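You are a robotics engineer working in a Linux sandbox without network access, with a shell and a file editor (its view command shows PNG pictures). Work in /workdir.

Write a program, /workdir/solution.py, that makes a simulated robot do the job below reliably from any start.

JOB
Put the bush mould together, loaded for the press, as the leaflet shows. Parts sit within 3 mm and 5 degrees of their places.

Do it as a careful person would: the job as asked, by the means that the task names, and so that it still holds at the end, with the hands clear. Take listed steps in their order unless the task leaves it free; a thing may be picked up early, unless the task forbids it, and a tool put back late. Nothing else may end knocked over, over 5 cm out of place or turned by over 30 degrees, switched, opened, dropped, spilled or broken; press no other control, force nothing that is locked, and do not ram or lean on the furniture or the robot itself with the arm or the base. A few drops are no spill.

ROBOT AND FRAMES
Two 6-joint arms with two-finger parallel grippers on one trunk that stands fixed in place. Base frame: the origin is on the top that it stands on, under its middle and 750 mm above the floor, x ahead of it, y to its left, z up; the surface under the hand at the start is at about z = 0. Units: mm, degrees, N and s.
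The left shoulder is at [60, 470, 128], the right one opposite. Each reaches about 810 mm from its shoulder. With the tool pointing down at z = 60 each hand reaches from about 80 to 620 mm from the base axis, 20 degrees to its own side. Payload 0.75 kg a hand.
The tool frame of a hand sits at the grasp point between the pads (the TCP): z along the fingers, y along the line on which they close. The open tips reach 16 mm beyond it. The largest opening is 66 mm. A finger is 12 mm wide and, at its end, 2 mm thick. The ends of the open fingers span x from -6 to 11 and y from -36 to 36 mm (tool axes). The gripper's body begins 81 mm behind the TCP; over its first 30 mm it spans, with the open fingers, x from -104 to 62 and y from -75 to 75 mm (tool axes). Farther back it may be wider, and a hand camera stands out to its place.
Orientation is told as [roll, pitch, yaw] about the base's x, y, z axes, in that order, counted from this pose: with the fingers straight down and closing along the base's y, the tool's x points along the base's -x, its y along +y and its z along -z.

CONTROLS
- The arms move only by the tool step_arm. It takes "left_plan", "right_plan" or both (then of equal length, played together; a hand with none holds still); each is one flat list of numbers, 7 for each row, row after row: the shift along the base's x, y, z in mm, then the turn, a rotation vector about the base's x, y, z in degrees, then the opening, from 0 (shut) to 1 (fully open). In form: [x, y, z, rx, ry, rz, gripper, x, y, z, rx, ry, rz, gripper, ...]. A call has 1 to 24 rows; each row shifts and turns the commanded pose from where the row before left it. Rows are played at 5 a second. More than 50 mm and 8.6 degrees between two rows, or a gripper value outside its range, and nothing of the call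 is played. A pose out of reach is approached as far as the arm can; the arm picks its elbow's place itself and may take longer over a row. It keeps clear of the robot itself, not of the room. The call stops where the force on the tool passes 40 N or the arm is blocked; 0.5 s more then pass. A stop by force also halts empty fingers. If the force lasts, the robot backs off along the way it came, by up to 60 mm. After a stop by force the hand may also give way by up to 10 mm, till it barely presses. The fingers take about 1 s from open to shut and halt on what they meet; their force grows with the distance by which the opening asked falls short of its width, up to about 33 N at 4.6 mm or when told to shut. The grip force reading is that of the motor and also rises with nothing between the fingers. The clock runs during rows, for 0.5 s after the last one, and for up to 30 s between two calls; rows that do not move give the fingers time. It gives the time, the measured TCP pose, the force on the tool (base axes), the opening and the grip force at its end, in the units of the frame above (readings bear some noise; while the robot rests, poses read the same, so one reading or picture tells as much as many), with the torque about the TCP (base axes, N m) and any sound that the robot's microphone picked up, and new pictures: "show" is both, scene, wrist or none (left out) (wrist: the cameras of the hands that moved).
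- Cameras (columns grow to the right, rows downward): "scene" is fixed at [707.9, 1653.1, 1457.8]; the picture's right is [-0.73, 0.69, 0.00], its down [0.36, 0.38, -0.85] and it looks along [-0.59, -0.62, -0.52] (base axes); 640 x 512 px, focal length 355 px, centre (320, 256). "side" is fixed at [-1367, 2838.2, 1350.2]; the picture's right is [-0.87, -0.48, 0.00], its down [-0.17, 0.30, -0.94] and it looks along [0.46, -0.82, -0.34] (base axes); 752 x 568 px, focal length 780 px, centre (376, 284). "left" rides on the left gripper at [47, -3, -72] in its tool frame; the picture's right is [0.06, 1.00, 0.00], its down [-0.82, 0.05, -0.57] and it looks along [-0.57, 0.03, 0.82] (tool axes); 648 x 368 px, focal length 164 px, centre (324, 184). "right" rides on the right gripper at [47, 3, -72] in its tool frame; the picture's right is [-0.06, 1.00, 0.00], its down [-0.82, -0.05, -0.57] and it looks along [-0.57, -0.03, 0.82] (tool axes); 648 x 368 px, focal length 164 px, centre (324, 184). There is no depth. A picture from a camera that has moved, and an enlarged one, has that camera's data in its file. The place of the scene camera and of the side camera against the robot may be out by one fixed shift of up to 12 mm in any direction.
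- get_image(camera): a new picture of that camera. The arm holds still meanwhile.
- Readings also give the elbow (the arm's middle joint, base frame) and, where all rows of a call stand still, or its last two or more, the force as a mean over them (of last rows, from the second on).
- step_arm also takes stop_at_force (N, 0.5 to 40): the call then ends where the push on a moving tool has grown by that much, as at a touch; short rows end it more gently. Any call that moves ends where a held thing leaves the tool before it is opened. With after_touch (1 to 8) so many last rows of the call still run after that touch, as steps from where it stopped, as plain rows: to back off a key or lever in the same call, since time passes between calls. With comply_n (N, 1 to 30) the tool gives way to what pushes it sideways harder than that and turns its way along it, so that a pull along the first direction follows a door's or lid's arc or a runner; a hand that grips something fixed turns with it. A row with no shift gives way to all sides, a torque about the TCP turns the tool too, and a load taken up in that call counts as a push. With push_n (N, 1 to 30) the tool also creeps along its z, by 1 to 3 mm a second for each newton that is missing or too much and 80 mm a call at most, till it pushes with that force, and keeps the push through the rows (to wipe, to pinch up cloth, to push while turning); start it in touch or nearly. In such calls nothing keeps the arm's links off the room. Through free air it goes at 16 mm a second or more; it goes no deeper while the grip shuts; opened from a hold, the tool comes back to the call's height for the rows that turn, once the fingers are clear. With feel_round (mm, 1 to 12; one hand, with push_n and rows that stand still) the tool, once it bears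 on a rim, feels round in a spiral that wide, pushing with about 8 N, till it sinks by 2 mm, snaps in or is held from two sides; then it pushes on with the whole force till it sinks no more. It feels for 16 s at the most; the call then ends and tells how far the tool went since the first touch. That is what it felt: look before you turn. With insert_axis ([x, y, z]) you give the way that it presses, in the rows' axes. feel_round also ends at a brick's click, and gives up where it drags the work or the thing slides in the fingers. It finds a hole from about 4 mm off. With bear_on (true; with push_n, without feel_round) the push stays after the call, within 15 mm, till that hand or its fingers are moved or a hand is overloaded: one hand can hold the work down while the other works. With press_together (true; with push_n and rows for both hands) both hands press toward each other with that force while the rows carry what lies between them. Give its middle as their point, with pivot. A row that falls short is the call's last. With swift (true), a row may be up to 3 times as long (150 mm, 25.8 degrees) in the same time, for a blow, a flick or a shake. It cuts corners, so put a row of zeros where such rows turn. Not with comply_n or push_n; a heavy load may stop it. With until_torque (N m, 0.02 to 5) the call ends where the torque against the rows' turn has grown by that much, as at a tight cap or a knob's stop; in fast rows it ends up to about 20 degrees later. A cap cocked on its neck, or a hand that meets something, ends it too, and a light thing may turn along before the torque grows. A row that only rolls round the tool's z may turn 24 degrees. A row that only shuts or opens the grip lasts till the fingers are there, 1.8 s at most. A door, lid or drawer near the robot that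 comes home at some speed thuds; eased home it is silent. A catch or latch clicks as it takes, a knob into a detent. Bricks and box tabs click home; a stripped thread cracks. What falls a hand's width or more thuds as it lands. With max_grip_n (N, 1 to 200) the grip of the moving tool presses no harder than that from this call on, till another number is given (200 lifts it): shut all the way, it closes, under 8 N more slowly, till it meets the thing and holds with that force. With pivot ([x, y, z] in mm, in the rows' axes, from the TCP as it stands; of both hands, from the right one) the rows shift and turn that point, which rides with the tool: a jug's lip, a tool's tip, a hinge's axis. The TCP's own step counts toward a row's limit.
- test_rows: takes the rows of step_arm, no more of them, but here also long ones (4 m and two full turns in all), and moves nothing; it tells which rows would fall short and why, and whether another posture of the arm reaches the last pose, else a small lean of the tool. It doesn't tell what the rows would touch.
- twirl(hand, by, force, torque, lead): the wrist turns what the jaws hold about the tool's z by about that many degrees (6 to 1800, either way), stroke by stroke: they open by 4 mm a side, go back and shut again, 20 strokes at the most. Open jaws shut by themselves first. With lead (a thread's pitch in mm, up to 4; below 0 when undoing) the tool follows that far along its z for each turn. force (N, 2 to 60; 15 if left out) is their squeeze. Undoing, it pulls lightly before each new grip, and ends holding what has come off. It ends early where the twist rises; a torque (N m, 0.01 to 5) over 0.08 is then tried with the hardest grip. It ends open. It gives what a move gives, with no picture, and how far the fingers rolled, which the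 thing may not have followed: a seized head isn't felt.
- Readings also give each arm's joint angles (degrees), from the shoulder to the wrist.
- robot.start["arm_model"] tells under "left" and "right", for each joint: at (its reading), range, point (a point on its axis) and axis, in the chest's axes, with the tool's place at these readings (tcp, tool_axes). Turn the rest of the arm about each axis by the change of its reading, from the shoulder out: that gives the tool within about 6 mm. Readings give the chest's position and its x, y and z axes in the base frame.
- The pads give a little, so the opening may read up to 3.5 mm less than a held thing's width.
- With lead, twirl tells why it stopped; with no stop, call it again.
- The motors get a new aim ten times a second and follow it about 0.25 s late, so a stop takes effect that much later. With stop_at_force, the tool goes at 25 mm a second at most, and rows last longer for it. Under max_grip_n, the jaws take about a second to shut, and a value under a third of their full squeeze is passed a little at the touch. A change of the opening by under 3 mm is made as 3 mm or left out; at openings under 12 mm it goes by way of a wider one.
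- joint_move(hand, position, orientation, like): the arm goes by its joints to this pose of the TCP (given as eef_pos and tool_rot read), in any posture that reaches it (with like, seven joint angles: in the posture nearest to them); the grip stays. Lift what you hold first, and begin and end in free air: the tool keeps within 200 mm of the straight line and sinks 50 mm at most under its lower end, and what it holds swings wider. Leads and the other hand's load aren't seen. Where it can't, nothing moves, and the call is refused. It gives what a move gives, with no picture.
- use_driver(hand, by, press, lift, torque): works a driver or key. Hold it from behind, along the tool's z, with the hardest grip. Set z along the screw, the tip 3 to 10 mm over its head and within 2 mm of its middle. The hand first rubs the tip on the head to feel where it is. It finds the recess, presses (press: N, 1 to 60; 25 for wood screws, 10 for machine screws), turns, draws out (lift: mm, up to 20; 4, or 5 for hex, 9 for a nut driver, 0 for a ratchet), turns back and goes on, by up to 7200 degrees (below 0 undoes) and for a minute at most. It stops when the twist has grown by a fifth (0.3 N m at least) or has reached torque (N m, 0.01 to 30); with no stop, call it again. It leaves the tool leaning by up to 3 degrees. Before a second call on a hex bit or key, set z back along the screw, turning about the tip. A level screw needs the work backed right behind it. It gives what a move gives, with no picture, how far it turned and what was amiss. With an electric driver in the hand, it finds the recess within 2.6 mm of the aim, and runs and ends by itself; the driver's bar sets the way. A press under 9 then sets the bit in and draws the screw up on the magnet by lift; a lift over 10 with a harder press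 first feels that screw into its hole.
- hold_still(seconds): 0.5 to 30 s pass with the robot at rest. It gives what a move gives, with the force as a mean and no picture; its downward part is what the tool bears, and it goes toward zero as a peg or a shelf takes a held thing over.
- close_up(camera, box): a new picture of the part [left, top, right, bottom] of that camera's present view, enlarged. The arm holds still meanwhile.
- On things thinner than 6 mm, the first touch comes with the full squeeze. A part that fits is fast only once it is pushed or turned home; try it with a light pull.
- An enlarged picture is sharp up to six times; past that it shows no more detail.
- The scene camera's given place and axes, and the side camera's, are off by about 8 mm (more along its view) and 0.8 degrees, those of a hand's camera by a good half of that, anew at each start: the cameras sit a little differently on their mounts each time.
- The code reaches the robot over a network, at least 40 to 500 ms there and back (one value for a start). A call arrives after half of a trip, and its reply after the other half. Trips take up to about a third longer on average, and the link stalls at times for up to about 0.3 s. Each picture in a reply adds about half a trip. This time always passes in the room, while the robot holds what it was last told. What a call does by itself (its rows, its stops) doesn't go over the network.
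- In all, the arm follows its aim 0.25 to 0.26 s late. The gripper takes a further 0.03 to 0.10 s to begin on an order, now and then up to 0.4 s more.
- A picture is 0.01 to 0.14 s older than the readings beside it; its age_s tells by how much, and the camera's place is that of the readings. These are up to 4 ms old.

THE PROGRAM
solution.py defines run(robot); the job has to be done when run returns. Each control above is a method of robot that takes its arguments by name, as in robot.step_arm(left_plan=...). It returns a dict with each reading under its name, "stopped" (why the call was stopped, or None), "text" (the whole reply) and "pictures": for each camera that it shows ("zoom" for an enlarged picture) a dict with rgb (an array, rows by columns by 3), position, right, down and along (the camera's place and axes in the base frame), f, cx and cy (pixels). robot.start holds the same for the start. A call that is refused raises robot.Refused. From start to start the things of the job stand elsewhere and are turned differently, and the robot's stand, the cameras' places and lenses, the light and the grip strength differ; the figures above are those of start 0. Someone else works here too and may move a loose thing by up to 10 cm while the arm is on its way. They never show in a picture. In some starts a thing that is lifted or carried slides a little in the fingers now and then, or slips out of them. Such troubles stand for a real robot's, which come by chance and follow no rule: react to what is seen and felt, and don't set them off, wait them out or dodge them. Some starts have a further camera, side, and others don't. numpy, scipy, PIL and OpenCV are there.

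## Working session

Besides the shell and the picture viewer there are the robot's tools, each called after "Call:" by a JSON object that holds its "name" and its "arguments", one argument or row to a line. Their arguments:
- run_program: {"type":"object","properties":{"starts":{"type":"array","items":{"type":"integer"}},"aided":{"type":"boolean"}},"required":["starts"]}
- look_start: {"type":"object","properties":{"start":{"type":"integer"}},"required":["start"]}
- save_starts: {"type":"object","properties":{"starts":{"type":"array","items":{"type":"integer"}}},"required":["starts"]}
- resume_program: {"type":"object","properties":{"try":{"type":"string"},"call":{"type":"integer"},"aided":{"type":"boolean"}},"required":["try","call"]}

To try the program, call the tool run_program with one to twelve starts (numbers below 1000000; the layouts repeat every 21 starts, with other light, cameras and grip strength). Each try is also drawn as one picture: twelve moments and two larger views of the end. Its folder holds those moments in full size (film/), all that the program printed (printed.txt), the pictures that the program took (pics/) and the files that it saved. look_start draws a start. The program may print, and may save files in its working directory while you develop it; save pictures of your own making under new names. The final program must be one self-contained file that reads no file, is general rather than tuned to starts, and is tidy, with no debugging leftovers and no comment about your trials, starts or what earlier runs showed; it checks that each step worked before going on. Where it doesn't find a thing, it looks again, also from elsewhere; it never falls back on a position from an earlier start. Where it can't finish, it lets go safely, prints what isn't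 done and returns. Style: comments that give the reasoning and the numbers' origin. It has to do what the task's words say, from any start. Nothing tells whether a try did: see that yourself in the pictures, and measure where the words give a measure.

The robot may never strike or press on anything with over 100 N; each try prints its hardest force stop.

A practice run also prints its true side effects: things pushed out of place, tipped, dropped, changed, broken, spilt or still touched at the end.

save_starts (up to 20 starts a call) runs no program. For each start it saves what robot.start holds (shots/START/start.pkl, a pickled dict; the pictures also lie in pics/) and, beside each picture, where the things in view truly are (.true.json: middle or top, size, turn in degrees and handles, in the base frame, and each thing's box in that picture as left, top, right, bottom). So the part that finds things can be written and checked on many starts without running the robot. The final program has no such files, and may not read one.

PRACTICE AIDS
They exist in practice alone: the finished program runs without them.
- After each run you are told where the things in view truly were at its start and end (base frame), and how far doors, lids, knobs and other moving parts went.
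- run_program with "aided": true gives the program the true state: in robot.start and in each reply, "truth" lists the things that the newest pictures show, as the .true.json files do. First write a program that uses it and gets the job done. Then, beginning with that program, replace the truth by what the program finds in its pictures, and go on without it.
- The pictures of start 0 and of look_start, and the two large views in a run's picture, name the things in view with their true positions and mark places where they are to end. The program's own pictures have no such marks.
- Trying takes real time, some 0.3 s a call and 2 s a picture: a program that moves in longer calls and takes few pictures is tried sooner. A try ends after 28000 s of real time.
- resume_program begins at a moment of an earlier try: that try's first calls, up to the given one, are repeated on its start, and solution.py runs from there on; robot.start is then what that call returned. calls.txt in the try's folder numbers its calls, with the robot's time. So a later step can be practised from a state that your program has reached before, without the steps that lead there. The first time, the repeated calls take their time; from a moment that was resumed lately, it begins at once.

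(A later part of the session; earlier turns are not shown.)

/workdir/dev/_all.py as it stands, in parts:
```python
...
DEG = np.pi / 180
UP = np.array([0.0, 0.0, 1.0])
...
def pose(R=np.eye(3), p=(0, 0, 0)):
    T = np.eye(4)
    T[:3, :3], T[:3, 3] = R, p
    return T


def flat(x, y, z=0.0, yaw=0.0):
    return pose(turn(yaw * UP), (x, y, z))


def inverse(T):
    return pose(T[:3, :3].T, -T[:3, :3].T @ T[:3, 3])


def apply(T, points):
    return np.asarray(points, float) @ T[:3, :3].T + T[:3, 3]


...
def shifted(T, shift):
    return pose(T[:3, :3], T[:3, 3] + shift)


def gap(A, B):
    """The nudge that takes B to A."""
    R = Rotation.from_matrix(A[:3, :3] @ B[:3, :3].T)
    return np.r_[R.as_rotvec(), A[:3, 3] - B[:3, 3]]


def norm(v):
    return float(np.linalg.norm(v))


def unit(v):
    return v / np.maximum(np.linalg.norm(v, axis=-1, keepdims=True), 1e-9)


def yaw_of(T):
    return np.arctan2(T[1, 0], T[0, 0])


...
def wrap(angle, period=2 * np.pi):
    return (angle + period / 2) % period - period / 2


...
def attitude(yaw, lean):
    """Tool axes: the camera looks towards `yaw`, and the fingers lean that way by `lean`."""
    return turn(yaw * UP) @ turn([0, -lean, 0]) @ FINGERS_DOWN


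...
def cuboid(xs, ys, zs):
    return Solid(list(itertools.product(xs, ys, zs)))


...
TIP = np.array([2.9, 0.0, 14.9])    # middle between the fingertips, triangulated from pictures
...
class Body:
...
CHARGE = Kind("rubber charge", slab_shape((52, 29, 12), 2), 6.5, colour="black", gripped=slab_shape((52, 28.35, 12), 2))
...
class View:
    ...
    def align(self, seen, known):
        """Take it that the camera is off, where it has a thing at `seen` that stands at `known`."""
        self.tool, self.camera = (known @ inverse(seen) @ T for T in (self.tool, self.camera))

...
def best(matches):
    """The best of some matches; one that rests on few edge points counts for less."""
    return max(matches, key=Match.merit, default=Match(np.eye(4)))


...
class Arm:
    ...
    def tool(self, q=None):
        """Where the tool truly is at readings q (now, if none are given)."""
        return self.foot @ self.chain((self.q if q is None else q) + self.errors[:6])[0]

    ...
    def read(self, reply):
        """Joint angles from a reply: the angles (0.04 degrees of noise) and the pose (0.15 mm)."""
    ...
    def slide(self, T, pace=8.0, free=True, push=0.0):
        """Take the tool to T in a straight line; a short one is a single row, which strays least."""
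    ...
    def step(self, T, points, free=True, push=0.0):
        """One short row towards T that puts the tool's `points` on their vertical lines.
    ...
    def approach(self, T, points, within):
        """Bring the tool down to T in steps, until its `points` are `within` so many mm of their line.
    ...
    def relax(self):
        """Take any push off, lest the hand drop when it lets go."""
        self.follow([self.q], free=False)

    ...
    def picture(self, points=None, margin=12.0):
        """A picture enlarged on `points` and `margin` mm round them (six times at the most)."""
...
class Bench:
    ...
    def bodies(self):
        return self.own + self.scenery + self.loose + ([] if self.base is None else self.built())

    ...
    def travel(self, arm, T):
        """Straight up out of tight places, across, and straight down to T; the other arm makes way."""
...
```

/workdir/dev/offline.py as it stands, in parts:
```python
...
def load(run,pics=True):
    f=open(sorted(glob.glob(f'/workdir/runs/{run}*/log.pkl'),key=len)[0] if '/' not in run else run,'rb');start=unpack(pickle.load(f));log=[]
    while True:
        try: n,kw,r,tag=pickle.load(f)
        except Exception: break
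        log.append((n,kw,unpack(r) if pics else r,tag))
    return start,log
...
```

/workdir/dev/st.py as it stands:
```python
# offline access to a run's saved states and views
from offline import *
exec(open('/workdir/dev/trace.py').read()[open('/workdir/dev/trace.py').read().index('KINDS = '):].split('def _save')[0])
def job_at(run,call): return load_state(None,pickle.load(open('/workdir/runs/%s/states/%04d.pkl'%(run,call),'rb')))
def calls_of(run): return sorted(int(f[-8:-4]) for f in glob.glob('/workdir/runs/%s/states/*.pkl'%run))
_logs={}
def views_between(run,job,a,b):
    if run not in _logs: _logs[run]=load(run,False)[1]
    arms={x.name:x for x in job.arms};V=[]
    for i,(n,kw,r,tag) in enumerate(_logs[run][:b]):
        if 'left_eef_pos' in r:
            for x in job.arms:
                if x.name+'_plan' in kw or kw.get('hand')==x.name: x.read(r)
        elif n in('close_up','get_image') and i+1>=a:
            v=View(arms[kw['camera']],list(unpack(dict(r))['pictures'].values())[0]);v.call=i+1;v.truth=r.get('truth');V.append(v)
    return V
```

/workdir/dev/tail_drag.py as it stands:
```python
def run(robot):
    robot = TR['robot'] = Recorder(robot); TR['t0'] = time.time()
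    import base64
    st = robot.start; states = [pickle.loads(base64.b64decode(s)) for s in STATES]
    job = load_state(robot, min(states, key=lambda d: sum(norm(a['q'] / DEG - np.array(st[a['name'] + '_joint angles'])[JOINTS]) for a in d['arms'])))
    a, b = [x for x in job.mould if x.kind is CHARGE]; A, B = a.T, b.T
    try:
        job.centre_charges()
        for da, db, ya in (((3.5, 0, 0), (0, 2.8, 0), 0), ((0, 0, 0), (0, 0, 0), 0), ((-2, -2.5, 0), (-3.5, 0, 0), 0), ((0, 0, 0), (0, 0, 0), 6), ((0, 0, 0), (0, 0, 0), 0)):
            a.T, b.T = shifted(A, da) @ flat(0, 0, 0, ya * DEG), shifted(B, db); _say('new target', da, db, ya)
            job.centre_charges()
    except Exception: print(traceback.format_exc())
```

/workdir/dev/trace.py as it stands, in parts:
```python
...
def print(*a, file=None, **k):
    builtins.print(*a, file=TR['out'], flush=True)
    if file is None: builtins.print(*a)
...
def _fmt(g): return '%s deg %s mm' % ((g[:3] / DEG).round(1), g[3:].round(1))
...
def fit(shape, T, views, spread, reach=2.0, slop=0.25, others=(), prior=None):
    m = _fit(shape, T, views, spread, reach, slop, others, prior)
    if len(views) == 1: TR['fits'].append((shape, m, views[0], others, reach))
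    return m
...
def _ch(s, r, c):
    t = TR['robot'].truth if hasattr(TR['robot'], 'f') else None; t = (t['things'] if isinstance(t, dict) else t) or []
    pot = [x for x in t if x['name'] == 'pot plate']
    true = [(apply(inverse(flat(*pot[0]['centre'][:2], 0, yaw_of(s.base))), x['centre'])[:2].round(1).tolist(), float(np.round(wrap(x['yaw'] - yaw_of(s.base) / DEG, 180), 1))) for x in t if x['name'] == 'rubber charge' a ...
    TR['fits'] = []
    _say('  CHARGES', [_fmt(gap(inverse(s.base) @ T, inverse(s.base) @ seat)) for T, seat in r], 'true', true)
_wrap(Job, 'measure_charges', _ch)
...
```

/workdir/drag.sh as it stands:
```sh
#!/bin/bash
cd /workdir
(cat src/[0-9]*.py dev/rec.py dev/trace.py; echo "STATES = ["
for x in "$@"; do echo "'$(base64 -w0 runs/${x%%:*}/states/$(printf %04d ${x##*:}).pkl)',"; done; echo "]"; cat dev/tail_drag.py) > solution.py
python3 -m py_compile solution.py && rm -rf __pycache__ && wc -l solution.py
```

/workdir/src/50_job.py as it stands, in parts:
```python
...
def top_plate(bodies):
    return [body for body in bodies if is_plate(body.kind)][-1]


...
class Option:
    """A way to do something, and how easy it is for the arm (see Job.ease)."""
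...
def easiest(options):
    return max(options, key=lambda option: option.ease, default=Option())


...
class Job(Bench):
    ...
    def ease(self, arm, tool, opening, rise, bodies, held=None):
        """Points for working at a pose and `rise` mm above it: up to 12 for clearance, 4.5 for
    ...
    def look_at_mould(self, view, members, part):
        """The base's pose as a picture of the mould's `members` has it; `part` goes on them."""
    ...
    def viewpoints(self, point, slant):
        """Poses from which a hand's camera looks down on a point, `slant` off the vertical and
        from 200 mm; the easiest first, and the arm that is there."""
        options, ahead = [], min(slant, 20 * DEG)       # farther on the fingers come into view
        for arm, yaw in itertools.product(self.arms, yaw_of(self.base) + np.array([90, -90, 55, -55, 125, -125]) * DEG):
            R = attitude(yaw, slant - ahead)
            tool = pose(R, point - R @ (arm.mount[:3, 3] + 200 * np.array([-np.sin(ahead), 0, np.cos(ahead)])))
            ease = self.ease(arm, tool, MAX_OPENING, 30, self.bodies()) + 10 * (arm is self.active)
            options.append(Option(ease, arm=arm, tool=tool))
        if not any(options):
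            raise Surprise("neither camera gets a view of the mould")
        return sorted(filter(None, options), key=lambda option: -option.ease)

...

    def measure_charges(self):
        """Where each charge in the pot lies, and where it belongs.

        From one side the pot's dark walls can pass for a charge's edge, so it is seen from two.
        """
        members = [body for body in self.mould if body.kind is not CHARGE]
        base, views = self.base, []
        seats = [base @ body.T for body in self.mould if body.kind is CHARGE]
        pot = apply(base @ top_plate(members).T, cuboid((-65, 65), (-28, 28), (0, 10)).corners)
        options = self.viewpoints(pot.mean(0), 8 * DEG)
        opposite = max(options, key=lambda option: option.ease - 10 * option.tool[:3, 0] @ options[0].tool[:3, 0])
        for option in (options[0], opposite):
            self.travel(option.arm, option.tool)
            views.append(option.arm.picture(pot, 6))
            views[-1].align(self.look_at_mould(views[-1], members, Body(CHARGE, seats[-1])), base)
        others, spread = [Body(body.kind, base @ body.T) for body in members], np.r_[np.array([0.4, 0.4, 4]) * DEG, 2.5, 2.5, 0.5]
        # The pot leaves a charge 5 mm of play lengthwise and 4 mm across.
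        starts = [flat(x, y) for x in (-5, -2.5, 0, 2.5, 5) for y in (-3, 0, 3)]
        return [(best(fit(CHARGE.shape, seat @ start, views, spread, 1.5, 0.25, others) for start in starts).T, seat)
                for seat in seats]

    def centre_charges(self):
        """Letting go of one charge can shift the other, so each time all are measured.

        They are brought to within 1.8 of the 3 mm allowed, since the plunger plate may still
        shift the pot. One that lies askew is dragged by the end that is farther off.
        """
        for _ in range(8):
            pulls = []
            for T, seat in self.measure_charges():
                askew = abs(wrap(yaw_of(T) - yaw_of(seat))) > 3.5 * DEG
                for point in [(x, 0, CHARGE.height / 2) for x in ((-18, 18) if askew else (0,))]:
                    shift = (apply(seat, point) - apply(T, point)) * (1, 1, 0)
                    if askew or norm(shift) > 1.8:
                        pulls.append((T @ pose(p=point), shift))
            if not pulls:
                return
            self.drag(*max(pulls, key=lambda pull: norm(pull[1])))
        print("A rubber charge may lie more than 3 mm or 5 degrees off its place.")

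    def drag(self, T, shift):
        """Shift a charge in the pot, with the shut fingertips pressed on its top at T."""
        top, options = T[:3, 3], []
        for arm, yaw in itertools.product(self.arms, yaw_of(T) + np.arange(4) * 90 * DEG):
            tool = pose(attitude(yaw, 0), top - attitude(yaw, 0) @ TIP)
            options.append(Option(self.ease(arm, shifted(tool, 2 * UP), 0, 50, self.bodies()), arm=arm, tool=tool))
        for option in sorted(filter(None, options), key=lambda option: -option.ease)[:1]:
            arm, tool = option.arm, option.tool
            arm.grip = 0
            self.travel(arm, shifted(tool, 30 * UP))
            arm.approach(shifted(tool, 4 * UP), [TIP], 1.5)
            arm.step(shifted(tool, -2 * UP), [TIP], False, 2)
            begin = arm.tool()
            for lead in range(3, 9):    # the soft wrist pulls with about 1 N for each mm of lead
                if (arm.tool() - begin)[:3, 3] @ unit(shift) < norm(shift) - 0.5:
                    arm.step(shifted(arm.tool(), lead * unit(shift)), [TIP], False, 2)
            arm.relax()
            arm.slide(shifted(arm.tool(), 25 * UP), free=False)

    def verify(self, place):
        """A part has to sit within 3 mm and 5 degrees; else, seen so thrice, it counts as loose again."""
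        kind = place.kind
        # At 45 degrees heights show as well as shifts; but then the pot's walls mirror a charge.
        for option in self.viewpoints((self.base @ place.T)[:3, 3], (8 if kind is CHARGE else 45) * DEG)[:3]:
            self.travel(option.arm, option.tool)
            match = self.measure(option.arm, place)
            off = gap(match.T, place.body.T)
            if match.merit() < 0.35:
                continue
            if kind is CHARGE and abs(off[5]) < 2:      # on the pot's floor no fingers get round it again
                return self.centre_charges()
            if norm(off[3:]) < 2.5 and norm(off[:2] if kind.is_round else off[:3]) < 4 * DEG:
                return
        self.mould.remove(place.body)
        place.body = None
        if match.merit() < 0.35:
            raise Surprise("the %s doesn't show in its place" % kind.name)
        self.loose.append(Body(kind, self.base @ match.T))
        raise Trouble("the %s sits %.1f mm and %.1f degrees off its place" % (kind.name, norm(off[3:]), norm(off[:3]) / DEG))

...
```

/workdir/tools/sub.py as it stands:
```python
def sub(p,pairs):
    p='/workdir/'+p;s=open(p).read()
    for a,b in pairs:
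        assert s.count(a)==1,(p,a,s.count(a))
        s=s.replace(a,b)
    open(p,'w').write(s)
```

View /tmp/v.png

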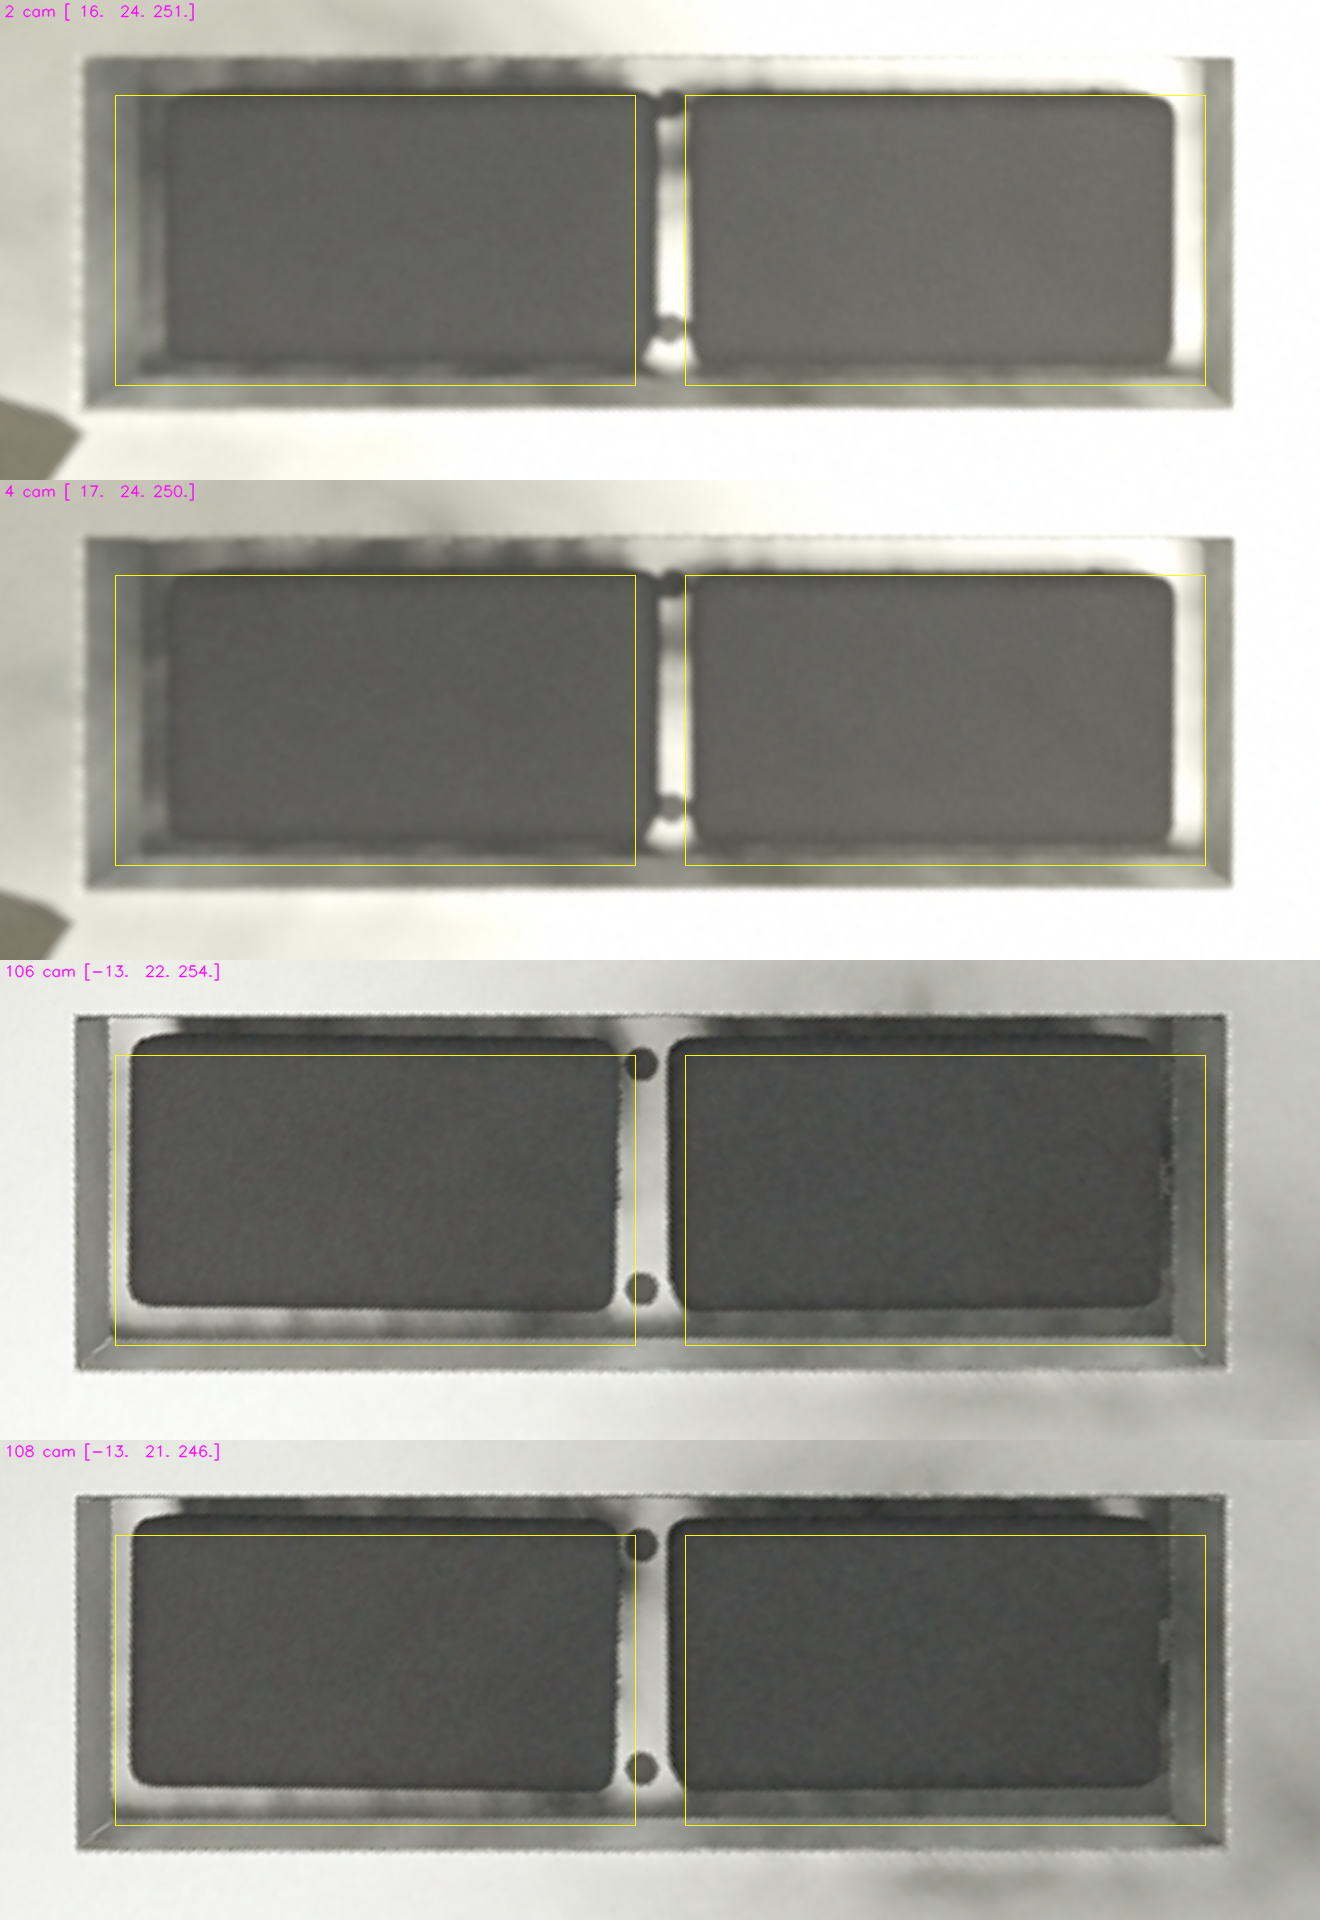

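```bash
cd /workdir/dev; cat > t35.py <<'E'
from st import *
run='032_start18';job=job_at('023_start18',485);log=load(run,False)[1];arms={x.name:x for x in job.arms}
back=inverse(job.base);n=0
for i,(nm,kw,r,tag) in enumerate(log[:190]):
    for x in job.arms:
        if x.name+'_plan' in kw:
            x.read(r);p=apply(back@x.tool(),TIP)
            if p[2]<80: print(i+1,x.name[0],p.round(1),(back[:3,:3]@x.force).round(1),len(kw[x.name+'_plan'])//7)
            elif n!=i-1: print()
            if p[2]>=80: n=i
E
python3 t35.py | sed 's/  */ /g' | head -150
```

```text
10 l [-28.8 -0.8 61.6] [1.6 1.2 3.2] 6
11 l [-29.2 -1.9 55.7] [-5.2 -2.7 0.9] 3
12 l [-27.7 -2.1 55.6] [1.8 0.9 3. ] 3
13 l [-27.3 -1.4 53. ] [0.7 0.8 7.7] 3
14 l [-27.3 -1.3 52.9] [ 0.9 -0.9 6.6] 3
15 l [-27. -0.6 52.6] [1.6 0.3 6.2] 3
16 l [-26.4 0.1 52.7] [ 2.1 -0.7 7.5] 3
17 l [-25.9 1.3 53. ] [-1.2 -1.3 4.8] 3
18 l [-25.9 3.6 53.3] [-2.1 -2.1 2.5] 3
19 l [-27.3 10.3 53.9] [-1. -0.5 1.8] 3
20 l [-27.8 10.1 53.8] [-7.9 -2.7 -0.9] 2



28 r [27.2 -0.6 78.8] [ 7.3 -3.9 -0.7] 17
29 r [27.1 -1.4 66.2] [-1.1 1. 1.6] 6
30 r [27.8 -0.8 60.6] [-0.2 0.4 2.1] 3
31 r [27.9 0.1 55.5] [-0.2 -0.2 1.4] 3
32 r [28.6 -0.4 52.2] [-1. 0.3 11. ] 3
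33 r [29.7 -0.5 52.3] [-1.7 0.5 5.1] 3
34 r [30.6 -0.9 52. ] [-3.6 2.3 4.9] 3
35 r [33.8 -2.6 52.2] [ 1.9 -2.4 4. ] 3
36 r [34. -2.6 52.1] [-0.2 -1.1 4.4] 2
37 r [35.4 -3.7 72.5] [-0.4 0.7 -4.2] 5



46 l [-24.8 4.2 64.3] [-4.1 -2.3 0.8] 6
47 l [-25.8 3.7 59.8] [2.3 1.4 2.1] 3
48 l [-25.9 2. 56.6] [1.5 1.6 2.6] 3
49 l [-25.4 2.2 52.6] [0.6 0.3 8.7] 3
50 l [-25.6 2.1 52.7] [2.1 0.9 4.9] 3
51 l [-27.4 1.5 52.7] [2.8 0.8 5. ] 3
52 l [-29.7 0.8 52.7] [4.6 2.8 5.1] 3
53 l [-29.9 0.8 52.7] [2.6 2.3 6.5] 2
54 l [-30.3 0.2 75.2] [-0.3 -0.8 -3.8] 5



62 r [31.8 -0.5 66.6] [-0.8 0.3 1.9] 6
63 r [31.5 -2.6 59. ] [-0.3 0.2 2.3] 3
64 r [32.4 -2.5 55.4] [-0.5 0.6 1.8] 3
65 r [32.4 -2.9 51.8] [ 3.8 -3. 7.4] 3
66 r [32.3 -2.9 52. ] [ 2.6 -1.6 7.9] 3
67 r [31.7 -1.9 52. ] [-1.6 1.2 12.6] 3
68 r [30.4 -0.6 51.9] [ 0.2 -0.9 9.7] 3
69 r [29. 0.9 52. ] [ 1.4 -1.7 7.4] 3
70 r [29. 1. 52.] [ 3. -1.5 4.9] 2
71 r [29.5 -2.3 71.8] [-0.9 0.7 -3.8] 5



78 r [29.7 0.3 65.6] [-0.2 0.9 1.9] 6
79 r [30.4 0.7 59.1] [-1.4 0.3 2.6] 3
80 r [30.2 0.7 56.5] [ 0.7 -0.2 2.4] 3
81 r [30. 0.4 51.9] [-1.9 1.3 12.4] 3
82 r [30.1 0.2 52. ] [-7.3 5.3 9. ] 3
83 r [31.7 -0.8 52. ] [-3.4 1.3 6.3] 3
84 r [32.9 -1.4 52.1] [-4.2 2.7 6.4] 3
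85 r [33. -1.5 51.9] [0.5 0.5 7.3] 2
86 r [33. -0.9 75. ] [-1.2 0.8 -4.7] 5





96 r [31.9 -2.1 63.7] [ 0.4 -0. 2.9] 6
97 r [31.4 -1. 58. ] [ 1. -0.9 2.7] 3
98 r [32.9 -0.5 53.6] [ 6. -2.8 0.7] 3
99 r [32. -0. 51.8] [-1.7 0.7 12.4] 3
100 r [31.4 0.3 52.1] [ 5. -3.1 5.6] 3
101 r [29.5 1.4 51.9] [ 1.7 -1.2 8.5] 3
102 r [28. 2.4 52.1] [ 7. -2.9 7.1] 3
103 r [27.8 2.6 52.1] [-1.8 0.8 4.4] 2



112 l [-30. 2.2 65.2] [ 0.6 -0.2 2. ] 6
113 l [-29.9 0.9 59. ] [1.8 0.8 2.3] 3
114 l [-29.6 1.4 56.7] [ 0.1 -0.3 1.4] 3
115 l [-29.8 1. 52.6] [-5.2 -1. 9.2] 3
116 l [-29.6 1. 52.6] [ 2.4 2.5 11.8] 3
117 l [-29.2 1.3 52.4] [ 3.1 2.2 11.5] 3
118 l [-28.9 1.4 52.4] [-0.7 0.9 11.1] 3
119 l [-28.7 1.6 52.4] [-0.6 0.5 11. ] 3
120 l [-28.3 1.7 52.5] [-1.9 0.2 8.8] 3
121 l [-28. 1.5 52.5] [-2.8 0.2 8.8] 3
122 l [-27.9 1.6 52.6] [-2.9 -2.1 6.1] 2
123 l [-28.1 1.7 73.8] [ 0.9 0.9 -3.5] 5



129 l [-27.7 2.2 68.4] [1.3 0.3 3.2] 6
130 l [-28.4 3.3 59.6] [2. 0.4 2.7] 3
131 l [-28.4 3.1 56.2] [ 1.8 -0.2 2.2] 3
132 l [-28.2 3.1 52.4] [-2.9 -1. 8.1] 3
133 l [-28.3 3. 52.5] [-2. 0.1 6.3] 3
134 l [-29.1 2.2 52.7] [-3.9 -0.8 4.4] 3
135 l [-30.5 1.1 52.8] [-1.6 0.4 3.8] 3
136 l [-31.6 0. 52.7] [-3.4 -0.5 4.4] 3
137 l [-31.8 -0.1 52.8] [1.6 0.9 5.8] 2
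138 l [-32. -0.6 75.2] [ 1.2 0.4 -3.6] 5



144 l [-32.6 -1.5 66.3] [0.9 1.1 2.3] 6
145 l [-32.4 -1.6 59.2] [0.4 1. 2.4] 3
146 l [-31.8 -1.5 56.5] [1.6 1.5 2.8] 3
147 l [-32.5 -1.9 52.8] [ 2.3 1.6 12. ] 3
148 l [-32.3 -1.8 52.7] [-5. -3.1 8. ] 3
149 l [-31.1 -0.8 52.7] [-2.3 -0.8 8.9] 3
150 l [-30.3 -0.5 52.6] [-9.1 -3.8 7.8] 3
151 l [-27.1 1.1 52.7] [-2. -1.3 10.9] 3
152 l [-26.9 1.2 52.7] [4.6 1.4 9.5] 2
153 l [-27.1 1. 76.3] [ 1.9 1.5 -3.7] 5





163 l [-28.2 2.2 62.9] [2.1 1.3 2.8] 6
164 l [-28.1 -0.3 56.3] [-4.7 -4.3 0.7] 3
165 l [-27.6 0.6 56. ] [-3.2 -1.2 0.3] 3
166 l [-26. 1.6 52.6] [3.4 2.3 8.6] 3
167 l [-27.4 0.8 52.8] [-0.6 0.3 4. ] 3
168 l [-31.3 -1.1 53. ] [-5.5 -2. 2.3] 3
169 l [-31.3 -1.1 53.1] [-5.8 -1.5 0.1] 2



178 r [28.6 1.2 63. ] [ 2.6 -1.6 1.1] 6
179 r [28.6 1.3 60.4] [-1.4 0.3 3.4] 3
180 r [28.5 0.9 55.8] [0. 0.4 2.1] 3
181 r [28.4 1.3 51.5] [ 0. 0.3 15.2] 3
182 r [28.2 1.3 51.6] [-0.3 2.2 10.7] 3
183 r [28.2 1.3 51.6] [-2.5 2.3 10.3] 3
184 r [28.1 1.1 51.7] [-2.6 2.3 9.1] 3
185 r [28.1 1. 51.7] [-0.9 1.2 8.8] 3
186 r [28.2 0.8 51.6] [-4. 3.6 9.6] 3
187 r [28.2 0.6 51.6] [-3.3 4.6 9.8] 3
188 r [28.2 0.7 51.9] [-4.2 3. 9.2] 2
189 r [28.8 0.3 74.3] [-1.3 1.4 -3.5] 5
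```

```bash
cd /workdir/tools; python3 - <<'E'
from sub import sub
s=open('/workdir/src/50_job.py').read()
a=s.index("    def measure_charges(self):");b=s.index("    def verify(self, place):")
new='''    def measure_charges(self):
        """Where each charge in the pot lies, and the shift that would take it to its place.

        From one side the pot's dark walls can pass for a charge's edge, so it is seen from two.
        """
        members = [body for body in self.mould if body.kind is not CHARGE]
        base, views = self.base, []
        seats = [base @ body.T for body in self.mould if body.kind is CHARGE]
        pot = apply(base @ top_plate(members).T, cuboid((-65, 65), (-28, 28), (0, 10)).corners)
        for slant in (8, -8):
            option = self.viewpoints(pot.mean(0), slant * DEG)[0]
            self.travel(option.arm, option.tool)
            views.append(option.arm.picture(pot, 6))
            views[-1].align(self.look_at_mould(views[-1], members, Body(CHARGE, seats[-1])), base)
        others = [Body(body.kind, base @ body.T) for body in members]
        spread = np.r_[0.4 * DEG, 0.4 * DEG, 4 * DEG, 2.5, 2.5, 0.5]
        # The pot leaves a charge 5 mm of play lengthwise and 4 mm across.
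        starts = [flat(x, y) for x in (-5, -2.5, 0, 2.5, 5) for y in (-3, 0, 3)]
        found = [best(fit(CHARGE.shape, seat @ start, views, spread, 1.5, 0.25, others) for start in starts).T
                 for seat in seats]
        if any(abs(wrap(yaw_of(T) - yaw_of(seat))) > 5 * DEG for T, seat in zip(found, seats)):
            print("A rubber charge lies more than 5 degrees askew in the pot.")
        return [(T, (seat - T)[:3, 3] * (1, 1, 0)) for T, seat in zip(found, seats)]

    def drag(self, T, shift):
        """Shift a charge that lies at T in the pot, with the shut fingertips pressed on its top."""
        top, options = apply(T, CHARGE.height / 2 * UP), []
        for arm, yaw in itertools.product(self.arms, yaw_of(T) + np.arange(4) * 90 * DEG):
            tool = pose(attitude(yaw, 0), top - attitude(yaw, 0) @ TIP)
            options.append(Option(self.ease(arm, shifted(tool, 2 * UP), 0, 50, self.bodies()), arm=arm, tool=tool))
        if not any(options):
            return
        arm, tool = easiest(options).arm, easiest(options).tool
        arm.grip = 0
        self.travel(arm, shifted(tool, 30 * UP))
        arm.approach(shifted(tool, 4 * UP), [TIP], 1.5)
        arm.step(shifted(tool, -2 * UP), [TIP], free=False)
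        # The soft wrist pulls with about 1 N for each mm of lead, which grows only while the charge sticks.
        goal, lead = apply(arm.tool(), TIP) + shift, 0.5
        for _ in range(16):
            tip = apply(arm.tool(), TIP)
            miss = (goal - tip) * (1, 1, 0)
            if norm(miss) < 0.6 or lead > 7:
                break
            arm.step(shifted(arm.tool(), (lead + min(norm(miss), 1.5)) * unit(miss)), [TIP], False, 1.5)
            lead += 0.7 if (apply(arm.tool(), TIP) - tip) @ unit(miss) < 0.3 else -0.3
        arm.relax()
        arm.slide(shifted(arm.tool(), 25 * UP), free=False)

    def centre_charges(self):
        """Letting go of one charge can shift the other, so each time all are measured. They are
        brought to within 2 of the 3 mm allowed, since the plunger plate may still shift the pot."""
        for drags_left in reversed(range(12)):
            T, shift = max(self.measure_charges(), key=lambda found: norm(found[1]))
            if norm(shift) < 2:
                return
            if drags_left:
                self.drag(T, shift)
        print("A rubber charge still lies %.1f mm off its place." % norm(shift))

'''
open('/workdir/src/50_job.py','w').write(s[:a]+new+s[b:])
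sub('src/50_job.py',[
("""        options, ahead = [], min(slant, 20 * DEG)       # farther on the fingers come into view
""","""        # Only so far ahead of the tool's axis is there neither the picture's rim nor a finger.
        options, ahead = [], np.clip(slant, 8 * DEG, 20 * DEG)
""")])
sub('dev/trace.py',[("[_fmt(gap(inverse(s.base) @ T, inverse(s.base) @ seat)) for T, seat in r]","[((-s.base[:3, :3].T @ d)[:2].round(1).tolist(), float(np.round(wrap(yaw_of(T) - yaw_of(s.base), np.pi) / DEG, 1))) for T, d in r]")])
sub('dev/tail_drag.py',[("((0, 0, 0), (0, 0, 0), 6), ((0, 0, 0), (0, 0, 0), 0))","((0, 0, 0), (0, 0, 0), 0), ((0, 3, 0), (2.5, -2.5, 0), 0), ((0, 0, 0), (0, 0, 0), 0))")])
E
cd /workdir; ./drag.sh 023_start16:672 023_start18:485
```

```text
1978 solution.py
```

Call:
{"name": "resume_program", "arguments": {
  "try": "023_start18",
  "call": 485,
  "aided": true
}}

```text
start 18: the program ran to its end; ended at 1543 s after 426 calls; force stops 0; side effects: none; picture: runs/033_start18/film.png
truly, at the start (base frame, mm): mould base middle [310.0, -5.0, 12.0], turned -88.0 degrees; guide pin middle [406.0, 77.0, 50.0], turned -80.0 degrees; guide pin middle [441.0, -128.0, 50.0], turned -80.0 degrees; core pin middle [428.0, 256.0, 20.0], turned -6.0 degrees; inner tube middle [280.0, 242.0, 12.0], turned 132.0 degrees; outer shell middle [197.0, -104.0, 12.0], turned -167.0 degrees; core pin middle [478.0, 161.0, 20.0], turned -158.0 degrees; inner tube middle [317.0, 138.0, 12.0], turned -72.0 degrees; outer shell middle [370.0, 146.0, 12.0], turned -105.0 degrees; core pin middle [231.0, 61.0, 20.0], turned -146.0 degrees; inner tube middle [376.0, 288.0, 12.0], turned -146.0 degrees; outer shell middle [208.0, 217.0, 12.0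], turned 12.0 degrees; cavity plate middle [140.0, -288.0, 12.0], turned -157.0 degrees; pot plate middle [319.0, -282.0, 10.0], turned -103.0 degrees; rubber charge middle [154.0, -2.0, 6.0], turned 156.0 degrees; rubber charge middle [135.0, 109.0, 6.0], turned 16.0 degrees
truly, at the end (base frame, mm): mould base middle [310.0, -5.0, 12.0], turned -88.0 degrees; guide pin middle [308.0, 81.0, 51.0], turned -100.0 degrees; guide pin middle [313.0, -91.0, 51.0], turned -76.0 degrees; cavity plate middle [311.0, -4.0, 36.0], turned -88.0 degrees; pot plate middle [311.0, -5.0, 58.0], turned -88.0 degrees; rubber charge middle [312.0, -34.0, 58.0], turned -90.0 degrees; rubber charge middle [309.0, 23.0, 58.0], turned 90.0 degrees; plunger plate middle [428.0, -331.0, 11.0], turned -94.0 degrees; pin block middle [424.0, -25.0, 10.0], turned -80.0 degrees; leaflet middle [606.0, -72.0, 133.0], turned -88.0 degrees; set button middle [301.0, 357.0, 6.0], turned -80.0 degrees; set button middle [235.0, 357.0, 6.0], turned -40.0 degrees; spacer ring middle [367.0, 404.0, 5.0], turned -90.0 degrees; set button middle [301.0, 421.0, 6.0], turned -105.0 degrees; set button middle [235.0, 421.0, 6.0], turned -65.0 degrees; spacer ring middle [427.0, 404.0, 5.0], turned -90.0 degrees
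```

```bash
cd /workdir; r=$(ls -d runs/* | tail -1); echo $r; grep -v -E "step off|travel off" $r/trace.txt | sed 's/  */ /g' | cut -c1-260
```

```text
runs/033_start18
[ 4 5s] CHARGES [([-0.5, -0.4], -0.2), ([0.7, -0.1], 0.1)] true [([28.0, -0.2], -0.4), ([-27.0, 0.1], -0.4)]
[ 4 5s] new target (3.5, 0, 0) (0, 2.8, 0) 0
[ 8 11s] CHARGES [([-4.0, -0.3], -0.2), ([0.7, -2.8], 0.2)] true [([28.0, -0.2], -0.4), ([-27.0, 0.1], -0.4)]
[ 28 102s] dragged [4. 0.3 0. ]
[ 33 110s] CHARGES [([-2.1, -0.6], -0.2), ([1.1, -2.9], 0.1)] true [([30.0, -1.2], -0.4), ([-27.0, 0.1], -0.4)]
[ 54 209s] dragged [-1.1 2.9 0. ]
[ 58 216s] CHARGES [([-2.2, -0.8], -0.2), ([0.9, -2.5], 0.1)] true [([30.0, -0.2], -0.4), ([-27.0, 1.1], -0.4)]
[ 81 333s] dragged [-0.9 2.5 0. ]
[ 86 342s] CHARGES [([-2.1, -0.7], -0.2), ([1.3, -2.5], -1.8)] true [([31.0, -1.3], -0.4), ([-26.0, 0.1], -2.4)]
[ 107 441s] dragged [-1.3 2.5 0. ]
[ 111 448s] CHARGES [([-1.7, -0.7], -0.2), ([1.3, -1.4], -2.6)] true [([30.0, -0.2], -1.4), ([-26.9, 2.1], -3.4)]
[ 111 448s] new target (0, 0, 0) (0, 0, 0) 0
[ 115 455s] CHARGES [([1.8, -0.7], -0.3), ([1.3, 1.4], -2.6)] true [([30.0, -0.2], -1.4), ([-26.9, 2.1], -3.4)]
[ 115 455s] new target (-2, -2.5, 0) (-3.5, 0, 0) 0
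[ 119 461s] CHARGES [([3.8, 1.8], -0.3), ([4.8, 1.4], -2.5)] true [([30.0, -0.2], -1.4), ([-26.9, 2.1], -3.4)]
[ 136 539s] dragged [-4.8 -1.4 0. ]
[ 140 547s] CHARGES [([3.4, 1.7], -0.2), ([0.4, -0.5], -2.8)] true [([31.0, -0.3], -0.4), ([-30.0, 0.2], -3.4)]
[ 160 628s] dragged [-3.4 -1.7 0. ]
[ 164 636s] CHARGES [([2.0, 1.7], -1.1), ([0.7, -0.5], -2.6)] true [([29.0, -1.2], -1.4), ([-31.0, 0.3], -3.4)]
[ 187 746s] dragged [-2. -1.7 0. ]
[ 191 753s] CHARGES [([-3.1, 2.2], -1.8), ([0.8, -0.5], -2.7)] true [([23.0, 0.0], -2.4), ([-31.0, 0.3], -3.4)]
[ 206 822s] dragged [ 3.1 -2.2 0. ]
[ 210 829s] CHARGES [([-0.3, 0.5], -1.7), ([1.1, -0.5], -2.7)] true [([25.9, -2.1], -2.4), ([-31.1, -0.7], -3.4)]
[ 210 829s] new target (0, 0, 0) (0, 0, 0) 0
[ 214 835s] CHARGES [([-2.4, -2.0], -1.7), ([-2.3, -0.6], -2.7)] true [([25.9, -2.1], -2.4), ([-31.1, -0.7], -3.4)]
[ 230 899s] dragged [2.4 2. 0. ]
[ 234 907s] CHARGES [([-0.9, -0.8], -1.4), ([-2.4, -0.5], -2.7)] true [([28.0, -1.2], -1.4), ([-31.1, -0.7], -3.4)]
[ 249 966s] dragged [2.4 0.5 0. ]
[ 253 973s] CHARGES [([-0.8, -0.9], -1.5), ([-2.3, -0.6], -2.7)] true [([28.0, -1.2], -1.4), ([-30.0, 0.2], -3.4)]
[ 269 1042s] dragged [2.3 0.6 0. ]
[ 273 1050s] CHARGES [([-1.0, -0.9], -1.3), ([-1.2, -0.7], -2.2)] true [([28.0, -1.2], -1.4), ([-29.1, -0.8], -2.4)]
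[ 273 1050s] new target (0, 3, 0) (2.5, -2.5, 0) 0
[ 277 1056s] CHARGES [([-0.9, -3.9], -1.4), ([-3.7, 1.8], -2.4)] true [([28.0, -1.2], -1.4), ([-29.1, -0.8], -2.4)]
[ 295 1154s] dragged [ 3.7 -1.8 0. ]
[ 299 1161s] CHARGES [([-0.9, -3.9], -1.3), ([-0.6, 0.8], -1.7)] true [([28.0, -1.2], -1.4), ([-26.1, -1.9], -2.4)]
[ 323 1276s] dragged [0.9 3.9 0. ]
[ 327 1283s] CHARGES [([-3.1, -1.8], -1.3), ([-1.1, 1.0], -1.2)] true [([26.1, 0.9], -1.4), ([-26.1, -0.9], -1.4)]
[ 350 1389s] dragged [3.1 1.8 0. ]
[ 355 1397s] CHARGES [([-2.0, -0.6], -1.1), ([-1.3, 1.1], -1.1)] true [([27.1, 1.9], -1.4), ([-27.1, -0.9], -1.4)]
[ 371 1459s] dragged [2. 0.6 0. ]
[ 375 1466s] CHARGES [([-0.8, -0.3], -1.2), ([-1.0, 1.0], -1.1)] true [([27.1, 1.9], -1.4), ([-27.1, -0.9], -1.4)]
[ 375 1466s] new target (0, 0, 0) (0, 0, 0) 0
[ 379 1471s] CHARGES [([-0.9, 2.7], -1.1), ([1.4, -1.5], -1.0)] true [([27.1, 1.9], -1.4), ([-27.1, -0.9], -1.4)]
[ 400 1571s] dragged [ 0.9 -2.7 0. ]
[ 405 1579s] CHARGES [([0.8, 0.8], -1.9), ([1.5, -1.5], -1.2)] true [([29.0, -0.2], -2.4), ([-27.1, -0.9], -2.4)]
[ 422 1647s] dragged [-1.5 1.5 0. ]
[ 426 1654s] CHARGES [([0.8, 0.8], -2.1), ([0.3, -0.7], -1.7)] true [([29.0, -0.2], -2.4), ([-28.1, -0.8], -2.4)]
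```

```bash
cd /workdir/dev; sed -i 's/032_start18/033_start18/; s/log\[:190\]/log[:200]/' t35.py; python3 t35.py | sed 's/  */ /g' | cat -s | paste - - | cut -c1-150
```

```text
	11 r [28.2 -0.6 79.1] [ 4.8 -2.8 -0.7] 17
12 r [27.7 0.6 66.5] [-1.3 0.4 2.3] 6	13 r [27.9 0. 60. ] [ 2.3 -1.2 1. ] 3
14 r [27.4 -0.8 55.3] [-0.2 1.5 2.4] 3	15 r [27.4 -0.3 52.1] [-1.7 0.4 3.3] 3
16 r [27.9 -0.7 52.1] [ 0.1 -0. 4.1] 3	17 r [28.1 -0.8 52.1] [-1.6 -0.5 6.5] 3
18 r [28.4 -0.9 52.2] [ 3.2 -1.9 2.7] 3	19 r [30. -1.4 52.1] [ 3.7 -2.6 2.4] 3
20 r [30.1 -1.4 52.1] [ 3.5 -2.7 2.3] 3	21 r [31. -1.7 52.2] [ 3.8 -3. 3.2] 3
22 r [31.1 -1.7 52.3] [ 5.4 -4.1 2.8] 3	23 r [31. -1.4 52.3] [-1.2 -0.3 6.3] 3
24 r [31. -1.2 52.4] [ 3.8 -2.9 4.2] 3	25 r [31. -0.7 52.3] [-2. -1.1 5.4] 3
26 r [31.1 -0.4 52.5] [ 3. -1.8 3.6] 3	27 r [31.4 -0.7 52.6] [ 5. -3. 1.2] 2
28 r [31.6 -1.5 73.7] [-2.2 2.5 -2.9] 5	
36 l [-25.8 0.8 76.2] [-7.1 -3.1 -1. ] 17	37 l [-27.6 2. 63.6] [1.5 1.4 2.7] 6
38 l [-28.3 1. 60. ] [ 1.4 -0.2 3.1] 3	39 l [-27.8 -0.8 54. ] [0.9 1. 1.8] 3
40 l [-27.1 -0.5 52.7] [-0.2 0.9 7.4] 3	41 l [-27.1 -0.5 52.6] [2.6 1.2 8.1] 3
42 l [-27.2 -0.6 52.6] [2.2 0.9 6.1] 3	43 l [-27.2 -0.4 52.7] [1.6 0.4 4. ] 3
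44 l [-27.2 -0.4 52.7] [-1.3 -0. 4. ] 3	45 l [-27.3 -0.2 52.8] [-1.2 -0.4 4.6] 3
46 l [-27.2 -0.1 52.8] [ 4.8 1.2 10.1] 3	47 l [-27.1 0.3 53.1] [-1.9 -1.5 2.9] 3
48 l [-27.4 0.3 53.1] [5.6 1.5 5.1] 3	49 l [-27.6 0.8 53. ] [ 4.6 -0.3 10.2] 3
50 l [-27.4 1.6 53.1] [ 5.7 0.6 11. ] 3	51 l [-28.1 1.5 53.3] [5.6 1.2 4.5] 3
52 l [-27.9 2.5 53.6] [ 0.8 -0.7 3.6] 3	53 l [-27.9 2.4 53.5] [0.9 1. 2.5] 2
54 l [-26.9 1.3 78.5] [-0.9 0.3 -4.2] 5	
60 l [-26.9 1.8 63.2] [0.8 1.1 3. ] 6	61 l [-28.3 0.9 58.9] [0.2 1.2 2.2] 3
62 l [-28.7 0.2 53. ] [2.7 1. 2.7] 3	63 l [-28.3 0.3 52.9] [-3.3 -0.6 5.6] 3
64 l [-28.3 0.3 52.7] [3.9 2.9 7.8] 3	65 l [-28.1 0.3 52.7] [5.1 2.3 9.8] 3
66 l [-28.1 0.4 52.9] [-1.4 -0. 3. ] 3	67 l [-28.1 0.4 52.9] [1.8 0.1 3.3] 3
68 l [-28.2 0.5 52.8] [5.1 2.1 9.3] 3	69 l [-28.2 0.4 52.8] [6.1 1.6 9.5] 3
70 l [-28.2 0.6 53. ] [1.4 0.4 5.2] 3	71 l [-28.3 0.6 53. ] [6.7 0.7 9.8] 3
72 l [-28.1 0.9 53.2] [ 3.3 -0.9 4.5] 3	73 l [-28.7 1.2 53.1] [9.2 2.3 7.7] 3
74 l [-29.4 4.1 53.5] [-2.5 -0.9 2.6] 3	75 l [-30.1 2.5 53.1] [4.7 4.4 4.8] 3
76 l [-25.2 4.3 53.1] [-0.7 -0.4 4.4] 3	77 l [-31.5 0.3 53.6] [1.6 1.4 2.2] 3
78 l [-27.3 2.8 53.6] [-2.8 -0.7 2.1] 3	79 l [-33. -0.7 54. ] [-1.1 -0.2 1.8] 3
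80 l [-33.4 -3.1 53.9] [-3.8 -0.9 -0.4] 2	
88 l [-28. 1.4 64.2] [1.7 0.4 2.1] 6	89 l [-27.9 0.7 57.7] [1.1 1.4 2.5] 3
90 l [-27.3 -0.1 55.9] [-1.4 0.2 2.1] 3	91 l [-26.4 0.4 52.6] [3.3 0.5 8.5] 3
92 l [-26.1 0.4 52.6] [2.9 0.9 9.1] 3	93 l [-26.1 0.4 52.6] [ 0.5 -1. 6.5] 3
94 l [-26.1 0.4 52.6] [4.7 2.4 7.4] 3	95 l [-26.1 0.5 52.6] [-0.8 -1.5 5.4] 3
96 l [-26.6 0.6 52.9] [3. 1. 6.4] 3	97 l [-26.6 0.9 52.9] [-0.3 -1.3 6.1] 3
98 l [-26.6 0.9 53. ] [ 0.7 -1.7 2.9] 3	99 l [-26.9 1.1 53.1] [3. 0.8 3.7] 3
100 l [-26.4 1.7 53.1] [ 1.8 -0.9 6.1] 3	101 l [-27.1 1.7 53.2] [-0.4 0.5 2. ] 3
102 l [-26.8 2.4 53. ] [-0.3 -0.9 5.1] 3	103 l [-27.2 2.4 53.1] [2.1 0.8 3.1] 3
104 l [-28.1 2.1 53.4] [-3.5 -2.9 2.3] 3	105 l [-27.2 3.1 53.3] [-5.6 -2.9 3.5] 3
106 l [-27. 3.1 53.3] [3.1 1.8 3.5] 2	107 l [-25.8 1.6 77.8] [ 0.8 0.6 -3.6] 5
	121 l [-27.1 3. 65. ] [1.2 0.8 3.1] 6
122 l [-27.5 0.8 59. ] [ 1.4 -0.4 1.9] 3	123 l [-26.9 1. 55.7] [0.7 1.3 2.2] 3
124 l [-26.9 1.1 52.6] [2.9 1.8 9.8] 3	125 l [-27.4 0.9 52.6] [3.8 2.8 7.7] 3
126 l [-27.7 0.7 52.7] [3.4 1.7 5.8] 3	127 l [-28. 0.6 52.7] [3.6 1.4 6.1] 3
128 l [-28.1 0.5 52.7] [4.6 2. 7.1] 3	129 l [-29.4 -0.2 52.8] [2.4 0.1 5.6] 3
130 l [-29.7 -0.4 52.7] [5.8 2.2 6.6] 3	131 l [-29.9 -0.4 52.7] [4.9 2.2 6. ] 3
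132 l [-32.2 -1.5 52.8] [-1.1 -1. 3.3] 3	133 l [-32.2 -1.4 52.8] [-2.4 -1.7 6.4] 3
134 l [-31.6 -0.8 52.6] [-1.3 -0.1 7.1] 3	135 l [-31.5 -0.7 52.7] [1.6 0.8 7.6] 2
136 l [-30.7 -2.2 77.9] [ 0.1 0.2 -3.7] 5	
144 r [27. 0.4 65.1] [-0.6 0.8 3.2] 6	145 r [29.1 -1. 59.5] [-0.2 1.3 3. ] 3
146 r [29.9 -0.7 56.5] [-1. 0.8 2.3] 3	147 r [30.1 -1. 52. ] [ 1.4 -0.1 3.4] 3
148 r [30.1 -1.1 52.1] [0.4 0.3 5.4] 3	149 r [30. -1.1 51.9] [ 3.1 -0.8 5.9] 3
150 r [29.9 -1.1 52. ] [ 7.6 -4. 5.5] 3	151 r [29.9 -1.1 51.8] [ 1.7 0.9 10.5] 3
152 r [29.5 -1.1 51.8] [ 3.6 -1.1 8.3] 3	153 r [29.2 -1.1 51.8] [ 0.8 -0.1 8.2] 3
154 r [28.9 -1. 51.7] [ 1.6 -0.4 7.8] 3	155 r [28.7 -0.8 51.9] [ 4.4 -2.7 6.6] 3
156 r [28.6 -0.8 52. ] [ 4.5 -2.2 5.3] 3	157 r [28.5 -0.9 52. ] [ 5.1 -1.4 6.1] 3
158 r [28.4 -1. 52. ] [ 4. -0.3 6. ] 3	159 r [28.4 -1. 52. ] [ 0.5 -0.6 4.9] 2
160 r [28.8 -1.9 75.1] [-1.3 0.5 -2.9] 5	
166 r [27.2 -0.2 63.8] [-1. 0.3 2.1] 6	167 r [29.4 -2.2 56.5] [-2.1 1.3 1.8] 3
168 r [29.2 -0.8 56. ] [-0.2 0.4 0.5] 3	169 r [27.1 -0.8 53.3] [ 0.1 -0. 1.8] 3
170 r [27.2 -0.9 52.1] [ 5.9 -3.9 0.7] 3	171 r [27.1 -0.9 52. ] [ 7.3 -3.4 0.3] 3
172 r [27. -0.9 52. ] [ 6.8 -3.5 2.3] 3	173 r [26.9 -0.8 52. ] [ 5. -2.1 4.2] 3
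174 r [26.8 -0.8 52. ] [ 8.4 -4.5 2.9] 3	175 r [26.6 -0.9 52. ] [ 6.1 -2.3 2.9] 3
176 r [26.4 -0.9 52. ] [ 6.8 -2.9 3. ] 3	177 r [26.1 -1.1 52.1] [ 6.1 -1.2 3.5] 3
178 r [25.7 -1.2 52.1] [ 6.4 -2.8 1.6] 3	179 r [26.1 -3.1 52. ] [ 4.1 -0.8 2.2] 3
180 r [22.5 -1.1 52.1] [ 4. -1.9 4.4] 3	181 r [27.6 -4.3 52.1] [-1.7 1.8 2.8] 3
182 r [24.1 -1.8 52. ] [ 0.1 -0.9 4.3] 3	183 r [28.6 -4.8 52.1] [-0.2 -0.3 1.7] 3
184 r [25.9 -3.2 52. ] [ 3.5 -2.3 3.7] 3	185 r [23.5 -1.7 52. ] [ 3.9 -1.8 3.7] 3
186 r [23.5 -1.7 52. ] [ 0.2 -0.3 3.1] 2	
193 r [24.1 0.1 64.3] [-1. 0.2 2.5] 6	194 r [23.3 -0. 59.6] [-0.3 0.4 2.8] 3
195 r [23.5 -0.2 56.4] [-0.7 -0.8 2. ] 3	196 r [23.4 -0.4 51.8] [-0.7 1.4 12.1] 3
197 r [24.1 -1.1 52. ] [-1.6 1.1 6. ] 3	198 r [24.2 -1.2 51.9] [-2. 1.5 6.1] 3
199 r [24.6 -1.4 51.9] [-4.5 2.3 5.5] 3	200 r [25.1 -1.6 51.9] [-5. 3.1 7.3] 3
```

```bash
cd /workdir/tools; python3 - <<'E'
from sub import sub
s=open('/workdir/src/50_job.py').read()
a=s.index("        arm.step(shifted(tool, -2 * UP), [TIP], free=False)\n");b=s.index("        arm.relax()\n        arm.slide(shifted(arm.tool(), 25 * UP), free=False)")
new='''        arm.step(shifted(tool, -2 * UP), [TIP], False, 2)
        # The soft joints pull with about 1 N for each mm of lead, so it is built up by a mm at a time.
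        goal, lead = shifted(arm.tool(), shift), np.zeros(3)
        for _ in range(10):
            arm.step(shifted(goal, lead), [TIP], False, 2.5)
            miss = (apply(goal, TIP) - apply(arm.tool(), TIP)) * (1, 1, 0)
            if norm(miss) < 0.7:
                break
            lead += miss / max(1.0, norm(miss))
'''
open('/workdir/src/50_job.py','w').write(s[:a]+new+s[b:])
E
cd /workdir; ./drag.sh 023_start16:672 023_start18:485
```

```text
1977 solution.py
```

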